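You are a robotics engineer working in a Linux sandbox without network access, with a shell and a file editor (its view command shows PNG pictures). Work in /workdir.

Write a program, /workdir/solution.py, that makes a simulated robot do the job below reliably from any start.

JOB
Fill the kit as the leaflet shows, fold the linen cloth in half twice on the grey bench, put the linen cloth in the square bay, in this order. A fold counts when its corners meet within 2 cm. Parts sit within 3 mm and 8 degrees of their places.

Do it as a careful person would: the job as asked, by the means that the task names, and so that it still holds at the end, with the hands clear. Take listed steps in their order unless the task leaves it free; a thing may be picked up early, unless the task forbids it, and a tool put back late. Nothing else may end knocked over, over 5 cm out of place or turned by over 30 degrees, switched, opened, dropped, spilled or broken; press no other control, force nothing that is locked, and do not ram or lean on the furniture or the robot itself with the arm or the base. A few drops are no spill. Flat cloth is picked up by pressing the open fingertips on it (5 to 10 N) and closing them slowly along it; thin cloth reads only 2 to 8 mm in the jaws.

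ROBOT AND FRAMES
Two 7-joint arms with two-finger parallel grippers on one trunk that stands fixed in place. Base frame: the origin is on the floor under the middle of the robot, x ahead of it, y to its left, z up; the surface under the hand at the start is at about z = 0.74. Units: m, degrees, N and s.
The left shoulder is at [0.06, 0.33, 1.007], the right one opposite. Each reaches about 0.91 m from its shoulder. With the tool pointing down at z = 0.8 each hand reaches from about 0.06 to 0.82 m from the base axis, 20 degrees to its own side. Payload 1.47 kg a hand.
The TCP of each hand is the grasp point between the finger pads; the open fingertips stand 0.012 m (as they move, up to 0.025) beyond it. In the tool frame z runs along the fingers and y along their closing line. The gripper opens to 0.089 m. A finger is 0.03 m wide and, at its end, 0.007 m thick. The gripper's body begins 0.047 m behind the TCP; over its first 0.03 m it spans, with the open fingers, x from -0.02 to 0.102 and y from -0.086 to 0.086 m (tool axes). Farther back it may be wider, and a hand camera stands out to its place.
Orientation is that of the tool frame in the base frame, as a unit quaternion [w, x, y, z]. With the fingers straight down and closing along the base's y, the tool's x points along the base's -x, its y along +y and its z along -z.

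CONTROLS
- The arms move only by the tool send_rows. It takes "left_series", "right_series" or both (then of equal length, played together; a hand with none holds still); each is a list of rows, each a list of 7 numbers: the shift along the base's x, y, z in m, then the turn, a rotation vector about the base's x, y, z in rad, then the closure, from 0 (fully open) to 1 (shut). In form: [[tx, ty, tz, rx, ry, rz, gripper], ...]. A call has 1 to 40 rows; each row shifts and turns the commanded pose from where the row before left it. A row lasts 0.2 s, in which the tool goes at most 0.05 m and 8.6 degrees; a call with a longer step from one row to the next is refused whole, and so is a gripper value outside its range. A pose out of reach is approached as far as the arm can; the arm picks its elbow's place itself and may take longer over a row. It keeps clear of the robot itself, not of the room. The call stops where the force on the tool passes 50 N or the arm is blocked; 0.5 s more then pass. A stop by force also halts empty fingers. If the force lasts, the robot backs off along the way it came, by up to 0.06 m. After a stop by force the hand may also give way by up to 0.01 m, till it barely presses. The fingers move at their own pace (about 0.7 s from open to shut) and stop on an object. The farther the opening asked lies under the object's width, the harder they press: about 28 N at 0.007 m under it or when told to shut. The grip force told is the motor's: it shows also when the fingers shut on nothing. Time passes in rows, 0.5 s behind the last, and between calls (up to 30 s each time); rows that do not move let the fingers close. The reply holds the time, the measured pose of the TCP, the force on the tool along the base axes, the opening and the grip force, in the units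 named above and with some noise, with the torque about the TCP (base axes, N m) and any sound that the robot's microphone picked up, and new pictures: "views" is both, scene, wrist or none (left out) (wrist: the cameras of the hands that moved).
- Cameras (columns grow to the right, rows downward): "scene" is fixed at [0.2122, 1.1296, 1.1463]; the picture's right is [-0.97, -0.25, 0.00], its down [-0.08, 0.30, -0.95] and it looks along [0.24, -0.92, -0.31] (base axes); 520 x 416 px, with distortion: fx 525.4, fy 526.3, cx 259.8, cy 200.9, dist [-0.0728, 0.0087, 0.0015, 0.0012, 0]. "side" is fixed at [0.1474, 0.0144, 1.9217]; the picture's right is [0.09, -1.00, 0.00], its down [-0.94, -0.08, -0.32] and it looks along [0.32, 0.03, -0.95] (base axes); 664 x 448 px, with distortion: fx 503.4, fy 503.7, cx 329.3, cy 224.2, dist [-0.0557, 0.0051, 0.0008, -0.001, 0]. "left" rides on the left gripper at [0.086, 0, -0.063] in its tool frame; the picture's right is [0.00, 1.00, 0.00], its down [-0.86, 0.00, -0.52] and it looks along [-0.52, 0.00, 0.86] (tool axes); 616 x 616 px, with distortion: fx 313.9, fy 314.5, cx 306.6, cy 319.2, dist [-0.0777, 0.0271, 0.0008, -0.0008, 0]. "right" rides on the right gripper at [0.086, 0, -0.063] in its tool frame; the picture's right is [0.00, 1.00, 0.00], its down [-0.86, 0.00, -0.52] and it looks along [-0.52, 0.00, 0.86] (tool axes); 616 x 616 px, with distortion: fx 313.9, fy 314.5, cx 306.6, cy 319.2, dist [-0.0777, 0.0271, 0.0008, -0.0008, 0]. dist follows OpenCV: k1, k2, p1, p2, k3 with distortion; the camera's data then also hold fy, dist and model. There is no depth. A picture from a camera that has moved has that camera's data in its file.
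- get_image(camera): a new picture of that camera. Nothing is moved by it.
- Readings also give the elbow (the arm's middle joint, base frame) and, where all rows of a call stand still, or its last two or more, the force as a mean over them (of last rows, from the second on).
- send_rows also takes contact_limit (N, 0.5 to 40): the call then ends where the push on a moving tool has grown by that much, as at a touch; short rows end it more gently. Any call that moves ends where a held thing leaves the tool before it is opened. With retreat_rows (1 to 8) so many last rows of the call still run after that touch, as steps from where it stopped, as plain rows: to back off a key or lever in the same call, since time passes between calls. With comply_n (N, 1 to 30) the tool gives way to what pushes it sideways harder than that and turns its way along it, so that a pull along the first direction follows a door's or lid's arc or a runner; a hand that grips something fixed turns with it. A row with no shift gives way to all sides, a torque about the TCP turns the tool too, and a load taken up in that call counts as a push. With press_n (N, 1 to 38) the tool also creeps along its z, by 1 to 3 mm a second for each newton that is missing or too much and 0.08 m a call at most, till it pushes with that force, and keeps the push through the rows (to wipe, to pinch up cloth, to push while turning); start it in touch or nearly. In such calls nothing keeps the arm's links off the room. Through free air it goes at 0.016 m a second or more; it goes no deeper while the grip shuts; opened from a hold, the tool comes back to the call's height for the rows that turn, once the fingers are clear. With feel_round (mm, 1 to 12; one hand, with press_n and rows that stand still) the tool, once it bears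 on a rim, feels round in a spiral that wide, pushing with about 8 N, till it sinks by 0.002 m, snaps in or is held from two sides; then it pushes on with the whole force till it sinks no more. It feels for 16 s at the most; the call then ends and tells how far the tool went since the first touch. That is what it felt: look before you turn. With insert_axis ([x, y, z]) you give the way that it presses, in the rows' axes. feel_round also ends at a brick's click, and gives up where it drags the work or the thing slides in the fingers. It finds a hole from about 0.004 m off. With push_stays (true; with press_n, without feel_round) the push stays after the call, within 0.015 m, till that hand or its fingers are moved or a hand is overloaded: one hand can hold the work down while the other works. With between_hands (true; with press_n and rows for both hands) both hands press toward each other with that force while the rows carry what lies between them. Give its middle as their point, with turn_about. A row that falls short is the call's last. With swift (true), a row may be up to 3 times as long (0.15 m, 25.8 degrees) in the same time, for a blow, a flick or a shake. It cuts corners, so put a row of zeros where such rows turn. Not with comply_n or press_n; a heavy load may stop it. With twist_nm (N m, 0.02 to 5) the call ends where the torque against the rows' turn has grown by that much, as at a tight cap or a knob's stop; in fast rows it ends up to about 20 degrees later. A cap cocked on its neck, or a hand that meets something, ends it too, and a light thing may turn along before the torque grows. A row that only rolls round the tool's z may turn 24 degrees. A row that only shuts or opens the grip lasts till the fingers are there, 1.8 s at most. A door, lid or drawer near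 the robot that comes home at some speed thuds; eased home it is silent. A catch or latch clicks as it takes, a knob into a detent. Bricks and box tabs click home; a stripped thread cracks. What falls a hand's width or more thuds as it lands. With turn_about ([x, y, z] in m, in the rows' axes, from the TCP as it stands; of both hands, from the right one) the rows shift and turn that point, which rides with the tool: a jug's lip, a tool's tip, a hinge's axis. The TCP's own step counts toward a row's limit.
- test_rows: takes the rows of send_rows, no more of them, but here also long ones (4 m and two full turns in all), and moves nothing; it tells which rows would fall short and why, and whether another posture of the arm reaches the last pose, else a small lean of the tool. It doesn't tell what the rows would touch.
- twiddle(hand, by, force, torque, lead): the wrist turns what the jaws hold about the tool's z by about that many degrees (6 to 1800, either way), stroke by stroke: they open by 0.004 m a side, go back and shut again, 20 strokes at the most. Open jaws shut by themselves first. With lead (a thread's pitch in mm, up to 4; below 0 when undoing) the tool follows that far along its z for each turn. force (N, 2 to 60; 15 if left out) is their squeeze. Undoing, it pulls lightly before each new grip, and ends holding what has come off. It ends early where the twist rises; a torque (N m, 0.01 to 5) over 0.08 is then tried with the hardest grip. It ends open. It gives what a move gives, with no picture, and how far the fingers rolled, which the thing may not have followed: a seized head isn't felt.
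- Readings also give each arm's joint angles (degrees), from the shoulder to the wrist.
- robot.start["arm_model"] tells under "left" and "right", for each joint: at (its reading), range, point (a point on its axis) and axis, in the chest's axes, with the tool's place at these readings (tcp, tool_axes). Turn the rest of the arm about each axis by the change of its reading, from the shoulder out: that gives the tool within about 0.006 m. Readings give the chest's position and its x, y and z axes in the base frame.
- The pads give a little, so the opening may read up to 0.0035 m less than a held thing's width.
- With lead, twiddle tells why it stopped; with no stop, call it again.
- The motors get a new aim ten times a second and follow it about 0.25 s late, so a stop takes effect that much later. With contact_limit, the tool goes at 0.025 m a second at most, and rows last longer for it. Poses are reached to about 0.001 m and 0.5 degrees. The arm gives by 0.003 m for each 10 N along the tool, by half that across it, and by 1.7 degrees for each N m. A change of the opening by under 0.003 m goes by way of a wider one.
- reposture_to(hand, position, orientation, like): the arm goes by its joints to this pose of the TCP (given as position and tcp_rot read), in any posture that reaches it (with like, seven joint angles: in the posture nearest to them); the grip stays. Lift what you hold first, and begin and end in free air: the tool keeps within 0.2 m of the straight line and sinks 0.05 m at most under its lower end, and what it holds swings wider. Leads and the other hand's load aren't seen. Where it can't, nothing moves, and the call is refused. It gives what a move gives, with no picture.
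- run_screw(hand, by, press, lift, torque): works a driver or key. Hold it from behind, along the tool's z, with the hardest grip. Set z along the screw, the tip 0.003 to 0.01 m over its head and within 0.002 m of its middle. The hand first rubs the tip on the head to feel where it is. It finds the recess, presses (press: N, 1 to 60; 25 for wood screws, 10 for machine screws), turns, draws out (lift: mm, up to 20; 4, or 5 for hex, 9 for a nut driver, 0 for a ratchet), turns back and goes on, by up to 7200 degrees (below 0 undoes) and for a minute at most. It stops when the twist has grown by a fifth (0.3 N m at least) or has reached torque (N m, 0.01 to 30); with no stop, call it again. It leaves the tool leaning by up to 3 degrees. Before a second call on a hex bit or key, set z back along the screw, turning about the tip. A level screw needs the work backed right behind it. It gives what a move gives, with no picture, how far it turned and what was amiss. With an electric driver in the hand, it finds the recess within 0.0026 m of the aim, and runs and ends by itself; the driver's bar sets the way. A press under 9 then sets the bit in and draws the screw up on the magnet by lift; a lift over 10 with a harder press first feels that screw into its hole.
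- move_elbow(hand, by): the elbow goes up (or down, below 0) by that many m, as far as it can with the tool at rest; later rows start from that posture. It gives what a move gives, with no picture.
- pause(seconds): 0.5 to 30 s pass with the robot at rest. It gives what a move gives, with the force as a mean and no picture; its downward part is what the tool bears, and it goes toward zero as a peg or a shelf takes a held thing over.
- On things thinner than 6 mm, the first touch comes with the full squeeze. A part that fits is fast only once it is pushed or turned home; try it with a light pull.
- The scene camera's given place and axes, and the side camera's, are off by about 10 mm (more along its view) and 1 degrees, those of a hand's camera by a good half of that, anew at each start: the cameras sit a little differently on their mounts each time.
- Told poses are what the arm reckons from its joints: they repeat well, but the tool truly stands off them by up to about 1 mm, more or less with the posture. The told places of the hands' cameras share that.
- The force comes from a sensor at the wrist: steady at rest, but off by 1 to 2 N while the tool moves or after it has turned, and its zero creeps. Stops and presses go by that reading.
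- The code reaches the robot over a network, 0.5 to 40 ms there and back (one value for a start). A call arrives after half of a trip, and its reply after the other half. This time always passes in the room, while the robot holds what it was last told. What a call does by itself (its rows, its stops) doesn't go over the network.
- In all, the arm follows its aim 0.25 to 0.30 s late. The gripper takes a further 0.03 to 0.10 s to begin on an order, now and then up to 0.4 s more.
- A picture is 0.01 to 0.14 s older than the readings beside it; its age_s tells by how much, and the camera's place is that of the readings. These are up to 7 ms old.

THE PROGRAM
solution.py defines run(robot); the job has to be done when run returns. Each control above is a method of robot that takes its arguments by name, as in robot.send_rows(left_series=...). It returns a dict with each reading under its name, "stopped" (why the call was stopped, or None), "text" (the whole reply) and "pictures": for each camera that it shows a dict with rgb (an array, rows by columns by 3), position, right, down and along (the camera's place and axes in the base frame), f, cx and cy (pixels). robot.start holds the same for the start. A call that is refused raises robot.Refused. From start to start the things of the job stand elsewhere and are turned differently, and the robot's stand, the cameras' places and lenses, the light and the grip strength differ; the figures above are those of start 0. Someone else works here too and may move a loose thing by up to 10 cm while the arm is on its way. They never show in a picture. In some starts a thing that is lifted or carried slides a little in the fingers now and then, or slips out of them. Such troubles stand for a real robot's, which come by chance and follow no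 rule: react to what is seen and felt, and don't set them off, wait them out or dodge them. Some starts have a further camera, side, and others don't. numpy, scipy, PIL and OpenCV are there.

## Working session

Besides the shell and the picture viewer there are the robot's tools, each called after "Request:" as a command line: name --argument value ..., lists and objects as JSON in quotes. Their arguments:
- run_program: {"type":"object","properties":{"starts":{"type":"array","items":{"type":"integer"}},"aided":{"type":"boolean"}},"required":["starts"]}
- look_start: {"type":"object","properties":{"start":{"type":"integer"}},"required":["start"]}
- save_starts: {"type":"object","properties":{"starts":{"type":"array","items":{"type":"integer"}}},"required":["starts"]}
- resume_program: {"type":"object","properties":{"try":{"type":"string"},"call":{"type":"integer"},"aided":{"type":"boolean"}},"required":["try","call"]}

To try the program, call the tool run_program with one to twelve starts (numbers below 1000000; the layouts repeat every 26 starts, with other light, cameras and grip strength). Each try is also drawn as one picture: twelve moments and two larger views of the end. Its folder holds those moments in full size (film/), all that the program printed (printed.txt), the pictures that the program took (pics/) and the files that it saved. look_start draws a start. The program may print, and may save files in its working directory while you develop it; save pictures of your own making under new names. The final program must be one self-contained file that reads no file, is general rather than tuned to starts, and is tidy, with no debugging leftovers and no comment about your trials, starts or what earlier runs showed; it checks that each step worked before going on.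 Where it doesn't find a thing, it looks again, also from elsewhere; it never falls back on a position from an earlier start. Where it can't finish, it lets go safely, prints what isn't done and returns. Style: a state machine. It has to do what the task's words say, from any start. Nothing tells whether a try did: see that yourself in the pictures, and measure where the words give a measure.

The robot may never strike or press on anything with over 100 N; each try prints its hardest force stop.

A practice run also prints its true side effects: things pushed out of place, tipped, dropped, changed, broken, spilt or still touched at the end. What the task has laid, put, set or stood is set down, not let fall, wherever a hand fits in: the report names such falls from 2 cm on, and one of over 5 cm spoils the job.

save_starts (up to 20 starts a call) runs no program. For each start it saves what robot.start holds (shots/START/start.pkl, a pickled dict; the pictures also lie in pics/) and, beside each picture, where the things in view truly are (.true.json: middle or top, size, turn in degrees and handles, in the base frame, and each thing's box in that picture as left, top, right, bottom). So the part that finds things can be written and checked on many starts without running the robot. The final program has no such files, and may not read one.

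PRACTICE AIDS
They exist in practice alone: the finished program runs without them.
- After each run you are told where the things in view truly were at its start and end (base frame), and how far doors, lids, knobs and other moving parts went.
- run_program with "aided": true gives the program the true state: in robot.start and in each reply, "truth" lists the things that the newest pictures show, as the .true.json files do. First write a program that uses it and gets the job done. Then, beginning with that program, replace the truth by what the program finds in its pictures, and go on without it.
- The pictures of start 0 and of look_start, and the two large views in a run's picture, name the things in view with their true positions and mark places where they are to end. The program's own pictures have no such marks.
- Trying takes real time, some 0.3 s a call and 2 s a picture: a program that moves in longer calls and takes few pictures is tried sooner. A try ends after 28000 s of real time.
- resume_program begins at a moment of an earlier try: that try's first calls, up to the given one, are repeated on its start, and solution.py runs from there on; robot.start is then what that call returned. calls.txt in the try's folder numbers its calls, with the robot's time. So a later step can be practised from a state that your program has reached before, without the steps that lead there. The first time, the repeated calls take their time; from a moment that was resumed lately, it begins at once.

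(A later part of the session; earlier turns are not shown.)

```bash
cd /workdir && cat src/c_camera.py src/d_kit.py src/f_plan.py
```

```text
# --------------------------------------------------------------------------
# Cameras
# --------------------------------------------------------------------------

CAMERA_PLACE = np.array([0.086, 0.0, -0.063])
CAMERA_SLANT = 31.0


def viewpoint(target, distance, yaw, slant=0.0, raised=0.0):
    """Waypoint from which the hand camera sees target slant degrees off the vertical, and raised over its axis."""
    frame = tool_frame(yaw, CAMERA_SLANT - slant - raised)
    sight = turn(UP, yaw) @ turn([0, 1, 0], -slant) @ -UP
    return Way(target - distance * sight - frame @ CAMERA_PLACE, frame)


class View:
    """A picture from a hand camera, placed with that hand's calibration."""

    def __init__(self, picture, hand):
        self.rgb = np.ascontiguousarray(picture["rgb"][:, :, :3])
        self.hand = hand
        self.tool_position, self.tool_frame = hand.measured()
        self.opening = hand.opening
        self.told_place = vec(picture["position"])
        axes = np.array([picture["right"], picture["down"], picture["along"]], float).T
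        self.told_axes = Rotation.from_matrix(axes).as_matrix()
        self.focal = vec(picture["f"], picture.get("fy", picture["f"]))
        self.centre = vec(picture["cx"], picture["cy"])
        self.distortion = vec(picture.get("dist", np.zeros(5)))
        self.calibrate(hand.mount_error)

    def calibrate(self, error):
        self.place = self.told_place + self.told_axes @ error[:3]
        self.axes = self.told_axes @ from_rotvec(error[3:6])

    def project(self, points):
        local = (np.asarray(points) - self.place) @ self.axes
        depth = np.maximum(local[..., 2], 1e-3)
        x, y = np.clip(local[..., 0] / depth, -3, 3), np.clip(local[..., 1] / depth, -3, 3)
        k1, k2, p1, p2, k3 = self.distortion
        square = np.minimum(x * x + y * y, 2.5)
        radial = 1 + square * (k1 + square * (k2 + square * k3))
        bent = np.stack([x * radial + 2 * p1 * x * y + p2 * (square + 2 * x * x),
                         y * radial + p1 * (square + 2 * y * y) + 2 * p2 * x * y], -1)
        return bent * self.focal + self.centre

    def rays(self, pixels):
        pixels = np.asarray(pixels, float)
        matrix = np.array([[self.focal[0], 0, self.centre[0]], [0, self.focal[1], self.centre[1]], [0, 0, 1]])
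        flat = cv2.undistortPoints(pixels.reshape(-1, 1, 2), matrix, self.distortion).reshape(-1, 2)
        local = np.column_stack([flat, np.ones(len(flat))])
        return unit(local @ self.axes.T).reshape(*pixels.shape[:-1], 3)

    def on_level(self, pixels, z):
        rays = self.rays(pixels)
        return self.place + rays * ((z - self.place[2]) / np.minimum(rays[..., 2], -1e-3))[..., None]

    @cached_property
    def clear(self):
        """1 where the picture shows the room, 0 on its border and on the hand's own gripper."""
        mask = np.zeros(self.rgb.shape[:2], np.float32)
        mask[4:-4, 4:-4] = 1.0
        for box in gripper_boxes(self.opening)[:-2]:
            corners = np.array(list(itertools.product(*(box + [[-0.001], [0.001]]).T)))
            corners[:, 2] = np.maximum(corners[:, 2], -0.07)
            pixels = self.project(self.tool_position + corners @ self.tool_frame.T)
            cv2.fillConvexPoly(mask, cv2.convexHull(pixels.astype(np.int32)), 0.0)
        return mask

    @cached_property
    def smooth(self):
        return blur(self.rgb.astype(np.float32), 0.7)

    @cached_property
    def tones(self):
        """The picture in tones(), less the colour cast and its general brightness."""
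        picture = tones(self.smooth)
        level = np.percentile(picture[::4, ::4, 0][self.clear[::4, ::4] > 0], 65)
        return picture - np.float32([level, *self.hand.colour_cast])

    def sample(self, image, points):
        return sample(image, self.project(points))


def tones(rgb):
    """Brightness and two colour axes, in which a colour cast is a mere offset."""
    red, green, blue = np.moveaxis(np.log(np.asarray(rgb, np.float32) + 12.0), -1, 0)
    return np.stack([(red + green + blue) / 3.0, 2.0 * (red - green), 2.0 * (blue - green)], -1)


def ramp(values, zero_at, one_at):
    return np.clip((values - zero_at) / (one_at - zero_at), 0.0, 1.0)


def blur(image, sigma):
    return cv2.GaussianBlur(image, (0, 0), sigma)


def sample(image, pixels):
    """Bilinear values at (column, row) places; zero outside the image."""
    flat = np.asarray(pixels, np.float32).reshape(-1, 2)
    padded = np.zeros((-(-len(flat) // 1024), 1024, 2), np.float32)
    padded.reshape(-1, 2)[:len(flat)] = flat
    values = cv2.remap(image, padded, None, cv2.INTER_LINEAR)
    return values.reshape(-1, *image.shape[2:])[:len(flat)].reshape(np.shape(pixels)[:-1] + image.shape[2:])


# --------------------------------------------------------------------------
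# The kit, its parts and the bench around it
# --------------------------------------------------------------------------
# Places are in the kit's frame: origin under its middle, x away from the robot.

BENCH_Z = 0.740
BOARD_Z = 0.752
FLOOR_Z = 0.757
SEAT_Z = 0.760
RAIL_Z = 0.760
RIM_Z = 0.772
BENCH_FRONT = -0.167
BENCH_END = -0.652
LEAFLET_X = (0.186, 0.339)
LEAFLET_Y = (-0.112, 0.308)
LEAFLET_TOP = 1.017
BOARD_X = (-0.147, 0.383)
BOARD_Y = (-0.197, 0.393)
KIT_X, KIT_Y = (-0.118, 0.118), (-0.178, 0.178)
BAY_X, BAY_Y = (-0.087, 0.087), (-0.170, 0.004)
BAY_MIDDLE = (0.0, -0.083)
RAIL_X = (-0.065, 0.065)
WOOD = (215, 185, 135)
WOOD_HUE = (0.24, -0.48)
OWN, PALE, EITHER = range(3)


@dataclass(frozen=True)
class Shape:
    """A turned part, in mm from its foot."""
    bands: tuple  # lower height and radius, upper height and radius, finish
    discs: tuple  # height, radius and finish of circles that show from above
    spot: float  # height of the middle of its coloured bulk
    holds: tuple  # where to grip: height on the part, and how far behind the fingertips; the best first
    pocket_mm: float

    @property
    def height(self):
        return self.bands[-1][2] / 1000.0

    @property
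    def radius(self):
        return max(band[3] for band in self.bands) / 1000.0


JAR = Shape(((0, 16, 19, 16, PALE), (19, 17, 29, 17, OWN)), ((29, 17, OWN),), 25, ((24, 7), (26, 5)), 17.5)
MOULD = Shape(((0, 22, 22, 22, OWN),), ((22, 22, OWN), (22, 15, OWN)), 18, ((20, 3.5),), 22.5)
BEAKER = Shape(((0, 16.5, 40, 17.3, OWN),), ((40, 17.3, OWN), (40, 14.3, OWN)), 26, ((30, 11), (32, 7), (26, 5)), 17.5)
TINT = Shape(((0, 11.3, 40, 11.3, EITHER), (45, 8, 55, 8, PALE), (55, 5, 70, 2.8, OWN)), (), 32, ((31, 11), (34, 6)), 12)
GLOSS = Shape(((0, 12, 43, 12, OWN), (43, 8.8, 78, 8.8, PALE)), ((78, 8.8, PALE),), 24, ((34, 11), (37, 6)), 12.5)
RESIN = Shape(((0, 13.8, 52, 13.8, OWN), (57, 10, 70, 10, OWN), (70, 6.5, 94, 2, OWN)), (), 36, ((41, 11), (45, 6)), 14.5)


@dataclass(frozen=True)
class Part:
    name: str
    shape: Shape
    hue: object  # two colour axes as in tones(), or "black" or "white"
    row: int
    column: int
    mark: tuple  # colour of its pocket's floor

    @property
    def pocket(self):
        return 0.081 - 0.054 * self.row, 0.1445 - 0.054 * self.column

    @property
    def pocket_radius(self):
        return self.shape.pocket_mm / 1000.0

    @property
    def sunk(self):
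        """The part as much as shows of it in its pocket."""
        lowest = (1000.0 * (RIM_Z - SEAT_Z), *self.shape.bands[0][1:])
        return replace(self, shape=replace(self.shape, bands=(lowest, *self.shape.bands[1:])))


LEAFLET = (
    Part("yellow tint bottle", TINT, (0.44, -2.6), 0, 2, (170, 130, 30)),
    Part("small resin bottle", RESIN, "black", 0, 1, (45, 38, 38)),
    Part("red tint bottle", TINT, (2.35, -0.26), 0, 0, (145, 35, 32)),
    Part("blue gel jar", JAR, (-0.62, 0.40), 1, 2, (85, 125, 165)),
    Part("gloss bottle", GLOSS, (-0.8, -0.28), 1, 1, (45, 105, 95)),
    Part("purple gel jar", JAR, (0.60, 0.92), 1, 0, (120, 75, 145)),
    Part("green gel jar", JAR, (-0.39, -0.95), 2, 2, (100, 130, 65)),
    Part("beige gel jar", JAR, (0.24, -0.48), 2, 1, (160, 130, 90)),
    Part("pink gel jar", JAR, (0.77, 0.21), 2, 0, (180, 95, 110)),
    Part("ring mould", MOULD, "white", 3, 2, (160, 150, 140)),
    Part("mixing beaker", BEAKER, (1.45, -1.85), 3, 0, (160, 85, 35)),
)


@dataclass
class Kit:
    """Where the kit stands."""
    middle: np.ndarray
    yaw: float

    def to_base(self, points):
        return np.asarray(points, float) @ turn(UP, self.yaw).T + vec(self.middle, 0.0)

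    def from_base(self, points):
        return (np.asarray(points, float) - vec(self.middle, 0.0)) @ turn(UP, self.yaw)

    def at(self, x, y, z):
        return self.to_base(vec(x, y, z))

    def may_hold_parts(self, points, on_kit):
        """Whether the points lie over the bench, and off the leaflet's stand and, if asked, the kit."""
        x, y, _ = np.moveaxis(self.from_base(points), -1, 0)
        under_leaflet = (x > LEAFLET_X[0]) & (y > LEAFLET_Y[0]) & (y < LEAFLET_Y[1])
        return (x > BENCH_FRONT - 0.007) & ~under_leaflet & (on_kit | (self.surface(points) <= BOARD_Z))

    def surface(self, points, margin=0.0):
        """Height of what is under the points, with each step moved outward by margin."""
        x, y, _ = np.moveaxis(self.from_base(points), -1, 0)

        def within(xs, ys, grown):
            return (x > xs[0] - grown) & (x < xs[1] + grown) & (y > ys[0] - grown) & (y < ys[1] + grown)

        return np.select([within(BAY_X, BAY_Y, -margin), within(KIT_X, KIT_Y, margin),
                          within(RAIL_X, KIT_Y, margin + 0.008), within(BOARD_X, BOARD_Y, margin)],
                         [FLOOR_Z, RIM_Z, RAIL_Z, BOARD_Z], BENCH_Z)


def level_grid(xs, ys, z):
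    """Points of a level, laid out like an image with x along its rows' index."""
    x, y = np.meshgrid(xs, ys, indexing="ij")
    return np.stack([x, y, np.full_like(x, z)], -1)


def circle(count):
    angles = np.arange(count) * 2 * np.pi / count
    return np.column_stack([np.cos(angles), np.sin(angles), np.zeros(count)])


def match_pockets(view, parts, around, radius):
    """Best match of the pockets' pattern near a place: its score, the kit and the level it seems to be at."""
    cell, middle = 0.002, vec(0.0, 0.09, 0.0)
    model = level_grid(np.arange(-52, 53) * cell, np.arange(-39, 40) * cell, 0.0)
    steps = np.arange(-radius - 0.11, radius + 0.11, cell)
    picture, best = tones(view.rgb), (-1.0, None, None)
    for level in RIM_Z + np.arange(-0.015, 0.016, 0.006):
        ground = level_grid(around[0] + steps, around[1] + steps, level)
        flat = view.sample(picture, ground)
        for yaw in range(-12, 13, 4):
            points = model @ turn(UP, yaw) + middle
            pattern = np.full(model.shape, WOOD, np.float32)
            for part in parts:
                pattern[norm(points[..., :2] - part.pocket) < part.pocket_radius] = part.mark
            scores = cv2.matchTemplate(flat, tones(pattern), cv2.TM_CCOEFF_NORMED)
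            _, score, _, (column, row) = cv2.minMaxLoc(scores)
            if score > best[0]:
                best = score, Kit((ground[row + 52, column + 39] - turn(UP, yaw) @ middle)[:2], yaw), level
    return best


def rim_pixels(view, parts, kit, level, reach):
    """Where the pockets' rims show: the pixels, and for each its pocket as x, y and radius."""
    outward, offsets = circle(32), np.arange(-reach, reach + 1e-6, 0.0002)
    pixels, pockets = [], []
    for part in parts:
        centre = vec(part.pocket, level)
        spokes = kit.to_base(centre + outward[:, None] * (part.pocket_radius + offsets)[:, None])
        profiles = view.sample(view.smooth, spokes)
        rise = np.gradient(profiles @ vec(0.5, 0.5, 0.0), axis=1)
        for spoke, slope, profile in zip(spokes, rise, profiles):
            peaks = [i for i in range(1, len(slope) - 1)
                     if slope[i - 1] <= slope[i] > slope[i + 1] and slope[i] > max(1.5, 0.4 * slope.max())]
            if peaks and profile[-1, 0] > 50:
                near = np.clip(slope - 0.6 * slope[peaks[-1]], 0, None) * (abs(np.arange(len(slope)) - peaks[-1]) < 5)
                pixels.append(view.project(near @ spoke / near.sum()))
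                pockets.append(vec(part.pocket, part.pocket_radius))
    return np.reshape(pixels, (-1, 2)), np.reshape(pockets, (-1, 3))


def rim_misses(view, kit, pixels, pockets):
    return norm(kit.from_base(view.on_level(pixels, RIM_Z))[:, :2] - pockets[:, :2]) - pockets[:, 2]


def colour_cast(views, kit):
    """What the light and the camera add to the two colour axes, as the kit's wood tells."""
    wood = kit.to_base(level_grid([-0.054, 0.0, 0.054], np.arange(0.02, 0.16, 0.01), RIM_Z)).reshape(-1, 3)
    return np.median(np.vstack([tones(view.sample(view.rgb, wood)) for view in views]), 0)[1:] - WOOD_HUE


def calibrate(views, around):
    """Fit the kit's place and the camera's mounting error to pictures of the empty pockets."""
    def apply(values):
        for view in views:
            view.calibrate(values[3:])
        return Kit(values[:2], np.degrees(values[2]))

    def misses(values):
        kit = apply(values)
        return 1000.0 * vec(*[rim_misses(view, kit, *rim) for view, rim in zip(views, rims)], values[3:] / 100.0)

    rims = []
    for view in views:
        score, kit, level = match_pockets(view, LEAFLET, around, 0.03)
        if score < 0.55:
            raise Trouble("the kit's pockets do not show")
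        rims.append(rim_pixels(view, LEAFLET, kit, level, 0.005))
    values = vec(kit.middle, np.radians(kit.yaw), np.zeros(6))
    for reach in (0.002, 0.002, None):
        values = least_squares(misses, values, loss="soft_l1", f_scale=0.2, x_scale=0.001).x
        kit = apply(values)
        if reach:
            rims = [rim_pixels(view, LEAFLET, kit, RIM_Z, reach) for view in views]
    if np.median(abs(misses(values))) > 0.5:
        raise Trouble("the pictures of the kit do not agree")
    return apply(values), values[3:]


def pocket_shift(view, parts, kit, hidden):
    """By how much empty pockets stand off their reckoned places; points behind hidden ones are left out."""
    pixels, pockets = rim_pixels(view, parts, kit, RIM_Z, 0.0025)
    mask = view.clear.copy()
    for points in hidden:
        cv2.fillConvexPoly(mask, cv2.convexHull(view.project(points).astype(np.int32)), 0.0)
    shown = sample(cv2.erode(mask, np.ones((9, 9))), pixels) > 0.99
    if shown.sum() < 14:
        return np.zeros(3)

    def misses(shift):
        points = kit.from_base(view.on_level(pixels[shown], RIM_Z + shift[2]) - shift)
        return 1000.0 * vec(norm(points[:, :2] - pockets[shown, :2]) - pockets[shown, 2], shift * (0.2, 0.2, 0.5))

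    return least_squares(misses, np.zeros(3), loss="cauchy", f_scale=0.3, x_scale=0.001).x


# --------------------------------------------------------------------------
# Planning grips and routes
# --------------------------------------------------------------------------

APPROACH = 0.07
BERTH = 0.012
RELEASE_GAP = 0.008
PEDESTAL_RADIUS = 0.075


@dataclass
class Grip:
    """How a part sits in the fingers: its middle and its axis in the tool frame."""
    part: Part
    middle: np.ndarray
    axis: np.ndarray

    @classmethod
    def of(cls, placement, position, frame):
        return cls(placement.part, (placement.middle - position) @ frame, placement.axis @ frame)

    def held(self, position, frame):
        return Placement(self.part, position + frame @ self.middle, frame @ self.axis)

    def tool_pose(self, placement, closing):
        """The pose of the tool that holds a placement, with the fingers closing along a direction."""
        def basis(side, axis):
            side = unit(side - (side @ axis) * axis)
            return np.column_stack([np.cross(side, axis), side, axis])

        frame = basis(closing, placement.axis) @ basis(vec(0, 1, 0), self.axis).T
        return placement.middle - frame @ self.middle, frame


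def possible_grips(part):
    """Grips with what speaks against each, the best first."""
    shape, grips = part.shape, []
    for (rank, (height, depth)), cant, aside in itertools.product(
            enumerate(shape.holds), (0, 15, -15, 30, -30, 45, -45, 58, -58), (0.0, 0.008, -0.008)):
        if cant or not aside:
            axis = vec(np.sin(np.radians(cant)), 0.0, -np.cos(np.radians(cant)))
            point = vec(aside, 0.0, tip_beyond(2 * shape.radius) - depth / 1000.0)
            middle = point + (shape.height / 2 - height / 1000.0) * axis
            grips.append((abs(cant) / 15.0 + 0.4 * rank + 60.0 * abs(aside), Grip(part, middle, axis)))
    return sorted(grips, key=lambda grip: grip[0])


class Scene:
    """What stands on the bench, as far as it is known, and how to get past it."""

    def __init__(self, rig, kit):
        self.kit, self.placements = kit, {}
        sheet = [kit.at(np.interp(z, (BOARD_Z, LEAFLET_TOP), LEAFLET_X) + back, y, z)
                 for y in np.linspace(*LEAFLET_Y, 22) for z in np.linspace(BOARD_Z, LEAFLET_TOP, 18)
                 for back in (-0.005, 0.015)]
        pedestals = [vec(hand.shoulder[:2], z) + PEDESTAL_RADIUS * circle(16)
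                     for hand in (rig.left, rig.right) for z in np.arange(0.75, 1.08, 0.025)]
        wall = [kit.at(x, BENCH_END - 0.005, z) for x in np.arange(-0.3, 0.5, 0.025) for z in np.arange(0.75, 1.4, 0.025)]
        self.fixtures = np.vstack([sheet, *pedestals, wall])

    def obstacles(self, without=None):
        return np.vstack([self.fixtures, *(p.skin() for p in self.placements.values() if p.part != without)])

    def gaps(self, position, frame, opening, obstacles):
        """The gripper's distance from the obstacles' points, and from the ground."""
        boxes = gripper_boxes(opening)
        local = (obstacles - position) @ frame
        local = local[np.all(abs(local - (0.02, 0.0, -0.1)) < (0.12, 0.13, 0.17), 1)][:, None]
        outside = norm(np.maximum(np.maximum(boxes[:, 0] - local, local - boxes[:, 1]), 0.0))
        points = gripper_points(position, frame, opening)
        return outside.min(initial=0.03), np.min(points[:, 2] - self.kit.surface(points, 0.002))

    def best_approach(self, hand, grip, placement, openings, shunned=()):
        """Cost, tool pose and opening of the best way to stand with a grip at a placement."""
        level = unit(np.cross(UP, placement.axis)) if placement.tilt > 5.0 else heading(0.0)
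        obstacles, best = self.obstacles(without=placement.part), (np.inf, None, None, None)
        for spin in range(0, 360, 180 if placement.tilt > 70.0 else 15):
            position, frame = grip.tool_pose(placement, turn(placement.axis, spin) @ level)
            reach = min(hand.reach_margin(position + lift * UP, frame) for lift in (0.0, APPROACH))
            roll, lean = abs(hand.roll(position, frame)), angle_between(frame[:, 2], -UP)
            if reach < 0.003 or roll > 150.0 or lean > 62.0:
                continue
            effort = (roll / 150.0) ** 4 + 0.3 * roll / 150.0 + 2.0 * ramp(reach, 0.04, 0.0) + lean / 60.0
            effort += sum(3.0 for other in shunned if norm(to_rotvec(frame @ other.T)) < 0.6)
            for narrower, opening in enumerate(openings):
                if effort < best[0]:
                    gaps = np.array([self.gaps(position + lift * UP, frame, opening, obstacles)
                                     for lift in (0.0, 0.015, 0.03)]).min(0)
                    cost = effort + 0.6 * narrower + 4.0 * ramp(gaps[0], 0.012, 0.0) ** 2
                    if gaps[0] > 0.001 and gaps[1] > 0.001 and cost < best[0]:
                        best = cost, position, frame, opening
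        return best

    def plan_move(self, hand, source, targets, shunned):
        """The grip, the tool's pose and opening at the source, and the target of the best move.

        Targets come with what speaks against each."""
        width, best = 2 * source.part.shape.radius, (np.inf,)
        for drawback, grip in possible_grips(source.part):
            if drawback > best[0] - 0.5:
                break
            cost, *pick = self.best_approach(hand, grip, source, (width + 0.018, width + 0.009), shunned)
            for objection, target in targets:
                if drawback + cost + objection < best[0]:
                    total = drawback + cost + objection + self.best_approach(hand, grip, target, [width + RELEASE_GAP])[0]
                    best = min(best, (total, grip, *pick, target), key=lambda plan: plan[0])
        if best[0] == np.inf:
            raise Trouble(f"no way to grip the {source.part.name}")
        return best[1:]

    def is_free(self, hand, position, frame, opening, obstacles, grip=None):
        """Whether a pose is in reach, and the hand with what it holds well clear of everything."""
        if hand.reach_margin(position, frame) < 0.0 or min(self.gaps(position, frame, opening, obstacles)) < BERTH:
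            return False
        if grip is None:
            return True
        points = grip.held(position, frame).skin()[::3]
        near = obstacles[norm(obstacles - position) < 0.12]
        return min(np.min(points[:, 2] - self.kit.surface(points, 0.01)),
                   norm(near[:, None] - points).min(initial=1.0)) > BERTH

    def route(self, hand, goal, grip=None):
        """Waypoints that lead up, across and down to the goal, as low as is safe."""
        obstacles = self.obstacles(without=grip and grip.part)
        halfway = (hand.position + goal.position) / 2
        detour = halfway + 0.12 * heading(bearing(halfway - hand.shoulder))
        for lift, vias in itertools.product(np.arange(0.0, 0.2, 0.015), ([], [detour])):
            z = max(hand.position[2], goal.position[2]) + lift
            ways = [Way(vec(hand.position[:2], z)), Way(), *(Way(vec(via[:2], z), step=0.03) for via in vias),
                    Way(vec(goal.position[:2], z), goal.frame, goal.closure, step=0.03), Way()]
            legs = hand.legs(ways)
            if all(self.is_free(hand, position, frame, hand.opening if grip else FULL_OPENING * (1.0 - row[6]),
                                obstacles, grip) for row, position, frame in hand.rows(legs)[legs[0][2]:]):
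                return [*ways, goal]
        raise Trouble("no free route")

    def viewpoints(self, hand, target, distance, count, without=None):
        """Free poses from which the camera sees a place along well different lines."""
        obstacles, others, options = self.obstacles(), self.obstacles(without), []
        ends = self.placements[without].axis * (1, 1, 0) if without and without.shape is BEAKER else np.zeros(3)
        for yaw, slant, farther in itertools.product(range(0, 360, 20), (31, 18, 44), (0.0, 0.035, 0.07)):
            way = viewpoint(target, distance + farther, yaw, slant)
            if hand.can_take(way.position, way.frame, 0.02) and self.is_free(hand, way.position, way.frame, FULL_OPENING, obstacles):
                sight = unit(way.position + way.frame @ CAMERA_PLACE - target)
                ahead = others[(others - target) @ sight > 0.01] - target
                hidden = ramp(norm(np.cross(ahead, sight)).min(initial=1.0), 0.03, 0.0)
                cost = abs(slant - 31) / 26 + farther / 0.07 + (hand.roll(way.position, way.frame) / 130) ** 2 + 2 * hidden
                options.append((cost - 5.0 * abs(sight @ ends), sight, way))
        if not options:
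            raise Trouble("no free place to look from")
        chosen = []
        for _ in range(count):
            chosen.append(min(options, key=lambda option: option[0] + sum(
                5.0 * ramp(angle_between(option[1], other[1]), 45.0, 0.0) for other in chosen)))
        ways = sorted((way for _, _, way in chosen), key=lambda way: hand.roll(way.position, way.frame))
        return ways if hand.roll(hand.position, hand.frame) < np.mean([hand.roll(w.position, w.frame) for w in ways]) else ways[::-1]
```

```bash
cd /workdir && cat dev/devlib.py dev/m0.py dev/m1.py dev/r0.py dev/r1.py; for f in mk.sh st rs ex sh py; do echo "== $f"; cat $f; done; cat off.py
```

```text
# ---- development helpers ----
import pickle, time
np.set_printoptions(precision=4, suppress=True, linewidth=200)
TRUTH = {}
_note = Rig.note
def _note2(self, reply):
    for t in reply.get('truth') or []: TRUTH[t['name']] = t
    o = [l for l in reply['text'].split('\n') if not l.startswith(('left_', 'right_', 'chest', 't:', 'taken')) and 'joints allow' not in l and 'as much as was asked' not in l and 'stops so far' not in l and 'it sank and' not in l]
    if o: print('  !', reply.get('t'), o)
    return _note(self, reply)
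Rig.note = _note2
LOG = []
_vinit = View.__init__
def _vinit2(self, picture, hand):
    _vinit(self, picture, hand)
    st = hand.rig.state
    if getattr(hand.rig, 'logging', True):
        pic = {k: v for k, v in picture.items() if k != 'rgb'}
        pic['png'] = cv2.imencode('.png', self.rgb)[1]
        LOG.append(dict(pic=pic, side=hand.side, tag=TAG[0], err=hand.mount_error.copy(), truth={t['name']: t for t in st.get('truth') or []},
                        state={k: v for k, v in st.items() if k not in ('pictures', 'truth', 'text')}))
View.__init__ = _vinit2
TAG = ['']
def dump():
    pickle.dump(LOG, open('log.pkl', 'wb'))
def devrig(robot):
    rig = Rig(robot); rig.note(robot.start); return rig
def tr(name): return np.array(TRUTH[name]['centre'])
def own(tag=None, rig=None):
    c = TRUTH['linen cloth']
    if tag: print(tag, c['own_corners'], c['lies_open'], c['top_z'])
    return np.array(c['own_corners'])
def joints(h): print('  J', h.side, h.rig.state['t'], h.reading('joint angles'), 'elbow', h.reading('elbow'), 'err', np.round(h.measured()[0] - h.position, 4))
import builtins
_lines=[]
def print(*a,**k):
    import io; b=io.StringIO(); builtins.print(*a,file=b,**k); _lines.append(b.getvalue())
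    open('dev.txt','w').write(''.join(_lines))
# cloth statistics
def mm(x): return np.round(np.asarray(x)*1000).astype(int).tolist()
def pairs():
    C=own(); return ' '.join(f'{i}{j}:{norm(C[i]-C[j])*1000:.0f}' for i in range(4) for j in range(i+1,4))
def spread(C): return norm(C[:,None]-C).max()
def pplan(p,kit):
    d=lambda s:','.join(map(str,s.attitude.tolist())); c=p.course
    return 'none' if c is None else f"c{p.cost:.1f} b{bearing(c.back):.0f} n{len(c.path)} "+' '.join(d(a)+'>'+d(b) for a,b in zip(p.takes,p.carries))
def wrapm(cls,name,before=None,after=None):
    f=getattr(cls,name)
    def g(self,*a,**k):
        if before: before(self,*a,**k)
        r=f(self,*a,**k)
        if after: after(self,r,*a,**k)
        return r
    setattr(cls,name,g)
def has(): return 'linen cloth' in TRUTH
def _looked(F,r):
    m=F.cloth.map; b=m.box(F.back); s=f'  a{m.area/CLOTH_SIDE**2:.2f} {b.depth*1000:.0f}x{b.width*1000:.0f} f{m.area/b.depth/b.width:.2f}'
    if not has(): print(s); return
    C=own()
    if F.is_open():
        Q=m.quadrangle(b); Q=Q[[norm(Q-c).argmin() for c in C]]; sk=lambda C:(norm(C[0]-C[2])-norm(C[1]-C[3]))/2**.5*1000
        print(s,'skew %.0f true %.0f'%(sk(Q),sk(C)),'err',mm(norm(Q-C)),'gap',mm([m.gap(q) for q in Q]))
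    elif 0.45<m.area/CLOTH_SIDE**2<0.6 and b.depth<0.17:
        u=unit(C[2]+C[3]-C[0]-C[1]); print(s,'along',mm([(C[0]-C[1])@u,(C[3]-C[2])@u]),'back',mm([(C[0]-C[1])@b.back,(C[3]-C[2])@b.back]),'z',mm(C[:,2]-0.741))
    else:
        print(s,' '.join(f"{'S' if k.striped else 'p'}{k.score:.2f}/c{norm(C-k.tip).argmin()}:{norm(C-k.tip).min()*1000:.0f}" for k in F.cloth.corners[:4]))
wrapm(Folder,'look',after=_looked)
JAW=[]
wrapm(Folder,'take',after=lambda F,r,p,s: JAW.append(round(p.hand.opening*1000,1)))
def _laid(F,r,p): print('  ',pplan(p,F.kit),JAW); JAW.clear()
wrapm(Folder,'lay',after=_laid)
def _pk(F,r,packet,end,back):
    along,across=((packet.outline-end)@np.array([back,np.cross(back,UP)]).T).T
    s=f'  packet {along.max()*1000:.0f}x{np.ptp(across[along>along.max()-0.05])*1000:.0f} {JAW} {F.rig.right.opening*1000:.1f}'; JAW.clear()
    if has(): C=own(); s+=f' SPREAD {spread(C)*1000:.0f} back {mm((C-end)@back)} side {mm((C-end)@np.cross(back,UP))} z {mm(C[:,2]-0.741)}'
    print(s)
wrapm(Folder,'is_packet',after=_pk)
def _st(F,r,packet):
    b=packet.box(heading(F.kit.yaw)); P=F.kit.from_base(packet.outline)[:,:2]-BAY_MIDDLE
    s=f'  bay {r} {b.depth*1000:.0f}x{b.width*1000:.0f} f{packet.area/b.depth/b.width:.2f} {mm(P.min(0))} {mm(P.max(0))}'
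    if has(): C=F.kit.from_base(own())-vec(BAY_MIDDLE,FLOOR_Z); s+=f' FINAL {spread(C)*1000:.0f} x {mm(C[:,0])} y {mm(C[:,1])} z {mm(C[:,2])}'
    print(s)
wrapm(Folder,'is_stowed',after=_st)
QUIET=('next_part','put_part','find_cloth','sight_left','sight_right','stow_cloth','check_bay')
def spy(job):
    for st in State:
        n=st.name.lower()
        if hasattr(job,n):
            def wrapf(f,n):
                def g():
                    TAG[0]=n+(' '+job.part.name if job.part else '')
                    if n not in QUIET: print(round(job.rig.state['t']),TAG[0])
                    return f()
                return g
            setattr(job,n,wrapf(getattr(job,n),n))
def main(robot,prepare=None):
    np.set_printoptions(precision=1)
    job=Job(robot); job.rig.note(robot.start)
    if prepare: prepare(job)
    spy(job)
    try: job.run(); print('END',round(job.rig.state['t']))
    except Exception:
        import traceback; print(traceback.format_exc()[-900:])
    finally: dump()
def cloth_only(job,most=14):
    def sr():
        job.rig.left.travel(parked(job.rig.left,None)); kit=job.sight(job.rig.right); sc=Scene(job.rig,kit)
        print('CAL',repr((kit.middle.round(5).tolist(),round(float(kit.yaw),3),job.rig.right.mount_error.round(5).tolist(),job.rig.right.colour_cast.round(3).tolist())))
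        for p in LEAFLET: sc.placements[p]=standing(p,kit.at(*p.pocket,SEAT_Z))
        job.folder=Folder(job.rig,sc); return State.FIND_CLOTH
    job.sight_right=sr; job.check_kit=lambda: State.END
    RULES[State.FIND_CLOTH]=(most,State.FIND_CLOTH)
def prep(job):
    cloth_only(job,8)
    def cb():
        job.folder.is_stowed(job.folder.look_into_bay()); return State.END
    def f2():
        job.folder.fold_twice(); return State.STOW_CLOTH
    job.check_bay=cb; job.fold_twice=f2
def run(robot): main(robot,prep)
def resume(robot):
    np.set_printoptions(precision=1)
    job=Job(robot); rig=job.rig; rig.note(robot.start)
    kit=Kit(np.array(CAL[0]),CAL[1]); rig.right.mount_error=np.array(CAL[2]); rig.right.colour_cast=np.array(CAL[3])
    sc=Scene(rig,kit)
    for p in LEAFLET: sc.placements[p]=standing(p,kit.at(*p.pocket,SEAT_Z))
    job.folder=Folder(rig,sc); return job,job.folder,rig.right
def guarded(f):
    def g(robot):
        try: f(robot)
        except Exception:
            import traceback; print(traceback.format_exc()[-700:])
        finally: dump()
    return g
def peek(h): return View(h.rig.note(h.rig.robot.get_image(camera=h.side))['pictures'][h.side],h)
def tbox():
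    C=own(); m=np.array(TRUTH['linen cloth']['centre']); u=unit((C[2]+C[3]-C[0]-C[1])*(1,1,0)); b=np.cross(UP,u); b*=np.sign(b@(C.mean(0)-m))
    return Box(vec((C.mean(0)-0.065*b)[:2],BENCH_Z),b,0.14,0.28)
def ends(tag,box,h):
    peek(h); C=own()-box.middle; print(f'  {tag} {h.opening*1000:.1f}',mm(C@box.across),'depth',mm(C@box.back),'top',mm(TRUTH['linen cloth']['top_z']-0.74))
def hang(tag,box,h):
    h.rig.wait(0.8); peek(h); C=own()-(h.position+nip_offset(h.frame)); print(f'  {tag} {h.opening*1000:.1f} len',mm(np.sqrt(np.maximum(norm(C)**2-0.065**2,0))),'z',mm(-C[:,2]),'depth',mm(C@box.back),'side',mm(C@box.across))
DOWN=dict(insert_axis=[0.0,0.0,-1.0])
def tips(M,fr,h,o): return Way(M+h*UP-nip_offset(fr)+(TIP_BEYOND_TCP-tip_beyond(o))*fr[:,2],fr,closure_for(o),step=0.015)
def gather(R,box,strokes,snap=0.03,force=9.0,shift=0.0,log=False,op=0.088,hold=0.0):
    fr=min([tool_frame(bearing(box.back)+s) for s in (0,180)],key=lambda f:abs(R.roll(box.middle,f))); M=box.middle+shift*box.back
    R.move(Way(vec(R.position[:2],max(R.position[2],0.85))),Way(M+0.1*UP,fr,closure_for(op)),tips(M,fr,0.006,op))
    for o in strokes:
        R.move(Way(rows=8),Way(closure=closure_for(o),rows=int((op-o)/0.003)),Way(rows=2),press_n=force,**DOWN)
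        if log: ends('gathered',box,R)
        R.move(Way(R.position+0.012*UP,rows=2),Way(R.position+0.012*UP,closure=closure_for(op),rows=4),tips(M,fr,0.006,op))
    R.move(Way(rows=8),Way(closure=closure_for(snap),rows=int((op-snap)/0.003)),Way(rows=2),press_n=force,**DOWN)
    if log: ends('gathered',box,R)
    R.move(Way(closure=closure_for(hold)),Way(rows=3),press_n=force,**DOWN); ends('shut',box,R)
    R.move(Way(R.position+0.08*UP,step=0.015),Way(R.position+0.15*UP,step=0.02)); hang('hang',box,R)
def nways(R,end,back,path,ridge=None,step=0.015):
    ways=[]
    for d,h,t in path:
        fr=min([tool_frame(bearing(back)+s) for s in (90,-90)],key=lambda f:norm(to_rotvec(f@R.frame.T))) if ridge is None else tool_frame(ridge)
        f=turn(np.cross(back,UP),t)@fr; ways.append(Way(end+d*back+h*UP-nip_offset(f),f,step=step))
    return ways
def rel(tag,h,back,shot=True):
    if shot: peek(h)
    C=own(); D=C-C.mean(0); print(f'  {tag} {h.opening*1000:.1f} S{spread(C)*1000:.0f} back',mm(D@back),'side',mm(D@np.cross(back,UP)),'z',mm(C[:,2]-0.741),'top',mm(TRUTH['linen cloth']['top_z']-0.74),TRUTH['linen cloth']['lies_open'])
def laydown(F,R,L,tilt=35,low=0.012,endx=0.0):
    back=heading(F.kit.yaw-90); end=F.kit.at(endx,-0.30,BENCH_Z); run=0.21
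    w=nways(R,end,back,[(run+0.02,L+0.07,tilt),(run,L+0.02,tilt),(run*.75,L*.8,tilt),(run*.5,L*.57,tilt),(run*.25,L*.33,tilt),(0,low,tilt)])
    R.move(w[0],Way(rows=4),*w[1:]); rel('down',R,back)
    p=w[-1].position-0.07*w[-1].frame[:,2]
    R.move(Way(closure=closure_for(0.035),rows=6),Way(rows=2),Way(p,step=0.008),Way(p+0.05*UP))
    R.move(R.within_reach(viewpoint(end+0.04*back,0.22,-180,10,12))); R.move(Way(closure=0.0),Way(rows=2)); rel('free',R,back); F.back=back
    return ClothMap.of_bench(peek(R),F.kit)
def ostow(F,R,m,inset=0.03,op=0.04,high=0.06,force=8,tilt=25):
    box=m.box(F.back); C=own().mean(0); s=np.sign((C-box.middle)@box.across); O=box.at(-1,-s); back=unit(box.at(1,s)-O); N=O+inset*back
    print('  box',mm([box.depth,box.width]))
    fr=min([tool_frame(bearing(back)+a) for a in (90,-90)],key=lambda f:abs(R.roll(N,f)))
    R.move(Way(N+0.1*UP,fr,closure_for(op)),tips(N,fr,0.016,op))
    R.move(Way(rows=10),Way(closure=closure_for(HOLD_OPENING),rows=int(op/0.003)),Way(rows=3),press_n=force,**DOWN); rel('held',R,F.back)
    k=F.kit; to=k.at(*BAY_MIDDLE,FLOOR_Z); bk=unit(heading(k.yaw-90)+np.sign(back[0])*heading(k.yaw)); end=to-(0.099-inset-0.012)*bk
    R.move(Way(R.position+0.04*UP-0.02*back,step=0.01),Way(R.position+0.2*UP,step=0.02),Way(rows=3)); rel('hang',R,F.back)
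    w=nways(R,end,bk,[(0.2,0.22,0),(0.2,0.17,10),(0.15,0.13,tilt),(0.09,0.08,tilt),(0.04,0.04,tilt),(0,0.012,tilt)])
    R.move(w[0],Way(rows=4),*w[1:]); rel('down',R,F.back)
    p=w[-1].position-0.06*w[-1].frame[:,2]
    R.move(Way(closure=closure_for(0.03),rows=6),Way(rows=2),Way(p,step=0.008),Way(p+0.05*UP))
    R.move(R.within_reach(viewpoint(to,0.22,-180,10,12))); R.move(Way(closure=0.0),Way(rows=2)); rel('bay',R,F.back)
@guarded
def run(robot):
    job,F,R=resume(robot); peek(R); box=tbox(); ends('flat',box,R); gather(R,box,**ARG)
    m=laydown(F,R,0.09); 
    if STOW is not None: ostow(F,R,m,**STOW)
== mk.sh
#!/bin/bash
cd /workdir; cat src/*.py dev/devlib.py "$@" > solution.py; python3 -m py_compile solution.py && date
== st
#!/bin/bash
# st runprefix : dev.txt of all starts of a run, repeats dropped
cd /workdir; for r in $(ls -d runs/$1* | sort -t t -k3 -n); do echo "== ${r#runs/}"; grep -v -e ^CAL $r/dev.txt | sed "s/, 'hardest press[^']*'//; /^  ! [0-9.]* \['hardest/d; s/ out of reach, approached as far as the arm can//" | awk '{k=$0; gsub(/[0-9.]/,"",k); if (k ~ /ecover|ECOVER|!/ && ++n[k]>2) next; print}' | cut -c1-${W:-170} | ${G:-cat}; done; date
== rs
#!/bin/bash
# rs run script [python line] : build for a resume
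cd /workdir; grep CAL runs/$1/dev.txt | sed 's/CAL /CAL=/' > /tmp/cal.py; echo "$3" >> /tmp/cal.py; ./mk.sh dev/m0.py dev/r0.py /tmp/cal.py $2 >/dev/null
== ex
#!/bin/bash
cd /workdir; r=$(ls -dt runs/*/ | head -1); echo $r; grep -v "^  ! [0-9.]* \['hardest" $r/dev.txt | cut -c1-200; date +%T
== sh
#!/bin/bash
# sh [cols] [width] : logged views of the newest run
cd /workdir; r=$(ls -dt runs/*/ | head -1); cat > /tmp/sh.py <<F
from off import *
V=views('/workdir/${r}log.pkl'); V=V[${3:-:}]
save('a',[v.rgb for v in V],${1:-3},${2:-400})
F
./py /tmp/sh.py
== py
#!/bin/bash
cd /workdir; PYTHONPATH=$PYTHONPATH:/workdir python3 "$@"
# offline helpers: load library and logged views
import pickle,glob,cv2,numpy as np,types,sys
src=''.join(open(f).read() for f in sorted(glob.glob('/workdir/src/*.py')))
open('/tmp/libcat.py','w').write(src)
sys.path.insert(0,'/tmp'); sys.dont_write_bytecode=True
from libcat import *
np.set_printoptions(precision=4,suppress=True,linewidth=200)
class FakeRig(Rig):
    def __init__(s,state):
        s.state=state; s.left,s.right=Hand(s,'left'),Hand(s,'right')
def views(path,tags=None,side=None):
    if not path.endswith('.pkl'): path=f'/workdir/runs/{path}/log.pkl'
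    out=[]
    for l in pickle.load(open(path,'rb')):
        if tags and l['tag'] not in tags: continue
        if side and l['side']!=side: continue
        rig=FakeRig(l['state']); h=getattr(rig,l['side']); h.mount_error=l['err']
        pic=dict(l['pic']); pic['rgb']=cv2.imdecode(pic['png'],1)
        v=View(pic,h); v.truth=l['truth']; v.tag=l['tag']; v.rig=rig; out.append(v)
    return out
def save(name,ims,cols=3,w=None):
    ims=[np.ascontiguousarray(i) for i in ims]
    if w: ims=[cv2.resize(i,(w,int(i.shape[0]*w/i.shape[1])),interpolation=cv2.INTER_AREA if w<i.shape[1] else cv2.INTER_CUBIC) for i in ims]
    H=max(i.shape[0] for i in ims); W=max(i.shape[1] for i in ims)
    ims=[np.pad(i if i.ndim==3 else np.dstack([i]*3),((0,H-i.shape[0]),(0,W-i.shape[1]),(0,0))) for i in ims]
    while len(ims)%cols: ims.append(ims[0]*0)
    cv2.imwrite(f'/workdir/v/{name}.png',np.vstack([np.hstack(ims[i:i+cols]) for i in range(0,len(ims),cols)])[:,:,::-1])
import os
def calibrated(run,tags=None):
    """left views of a survey run with calibration applied"""
    f=f'/workdir/runs/{run}/cal.pkl'
    V=views(run,side='left')
    if os.path.exists(f): mid,yaw,err=pickle.load(open(f,'rb')); kit=Kit(mid,yaw)
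    else:
        W=[v for v in V if v.tag in('over','lkit')]; K=np.array(W[1].truth['class kit']['centre'])
        kit,err=calibrate(W,K+[0,0.09,0]); pickle.dump((kit.middle,kit.yaw,err),open(f,'wb'))
    T={}
    for v in V: v.calibrate(err); T.update(v.truth)
    cast=colour_cast([v for v in V if v.tag=='lkit'],kit)
    for v in V: v.hand.colour_cast=cast
    return [v for v in V if not tags or v.tag in tags],kit,T

def draw(v,pls,scale=1,im=None):
    if im is None: im=cv2.resize(v.rgb,None,fx=scale,fy=scale,interpolation=cv2.INTER_CUBIC)
    for p in pls:
        if p is None: continue
        pts,_,sh=outline(p.part.shape,p.middle,p.axis,v)
        for q in v.project(pts[sh]): cv2.circle(im,tuple(((q+0.5)*scale-0.5).round().astype(int)),1 if scale>1 else 0,(0,255,0),-1)
    return im

def logged(run):
    """views of a Job run with calibration and cast as the program had them, and the kit"""
    V=views(run); K=None
    W=[v for v in V if v.tag.startswith('find_kit') and v.hand.side=='left']
    f=f'/workdir/runs/{run}/cal.pkl'
    if os.path.exists(f): mid,yaw,err=pickle.load(open(f,'rb')); kit=Kit(mid,yaw)
    else:
        kit,err=calibrate(W[-5:],np.array(W[-1].truth['class kit']['centre'])+[0,0.09,0]); pickle.dump((kit.middle,kit.yaw,err),open(f,'wb'))
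    for v in W: v.calibrate(err)
    cast=colour_cast(W[-5:],kit); T={}
    for v in V:
        if v.hand.side=='left': v.hand.colour_cast=cast
        T.update(v.truth); v.all=dict(T)
    return V,kit
def P(n): return [q for q in LEAFLET if q.name.startswith(n)][0]
def closeup(v,pl,half=0.06,size=480,dots=True):
    c=v.project(pl.middle); r=half*v.focal[0]/((pl.middle-v.place)@v.axes[:,2]); k=size/(2*r)
    M=np.array([[k,0,size/2-k*c[0]],[0,k,size/2-k*c[1]]]); im=cv2.warpAffine(v.rgb,M,(size,size),flags=cv2.INTER_CUBIC)
    if dots:
        pts,out,sh=outline(pl.part.shape,pl.middle,pl.axis,v)
        f=edge_fit(pl.part,*(v.sample(v.tones,pts+w*out) for w in(-1.5,1.5)))
        for q,ff in zip(v.project(pts[sh]),f[sh]): cv2.circle(im,tuple((M@[*q,1]).round().astype(int)),2,(int(255*(1-ff)),int(255*ff),0),-1)
    return im

def top(v,c,half=0.16,cell=0.001,z=0.741,marks=True):
    s=-np.arange(-half,half,cell); g=level_grid(c[0]+s,c[1]+s,z); im=v.sample(v.rgb,g).copy()
    if marks and 'linen cloth' in v.truth:
        for i,q in enumerate(v.truth['linen cloth']['own_corners']):
            r=v.on_level(v.project(np.array(q)),z); p=(int(round((c[1]+half-r[1])/cell)),int(round((c[0]+half-r[0])/cell)))
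            cv2.circle(im,p,2,(255,0,0),-1); cv2.putText(im,str(i),(p[0]+5,p[1]),0,0.45,(255,255,0),1)
    return im

def kit_of(run):
    for v in views(run):
        if 'class kit' in v.truth: return Kit(np.array(v.truth['class kit']['centre'][:2]),0.0)
def drawmap(cl,v,half=0.16,cell=0.0008,text='',least=0.15):
    m=cl.map; c=m.middle; im=top(v,c,half,cell); f=lambda r:(int(round((c[1]+half-r[1])/cell)),int(round((c[0]+half-r[0])/cell)))
    for q in m.outline[::3]: cv2.circle(im,f(q),0,(0,255,0),-1)
    for k in cl.corners:
        if k.score>least:
            col=(0,255,255) if k.striped else (255,0,255)
            for e in k.edges: cv2.line(im,f(k.tip),f(k.tip+0.015*e),col,1)
            cv2.putText(im,f'{k.score*100:.0f}/{(k.tip[2]-BENCH_Z)*1000:.0f}',f(k.tip-0.014*k.inward+[-0.004,0.02,0]),0,0.45,col,1)
    cv2.putText(im,text,(5,20),0,0.6,(255,255,0),2)
    return im
def pplan(p,kit):
    d=lambda s:tuple(s.attitude.tolist())
    c=p.course
    return 'none' if c is None else f"cost {p.cost:.1f} back {bearing(c.back):.0f} n{len(c.path)} c{c.cost:.1f} end {kit.from_base(c.path[-2])[:2].round(2)} {[(d(a),d(b)) for a,b in zip(p.takes,p.carries)]}"
```

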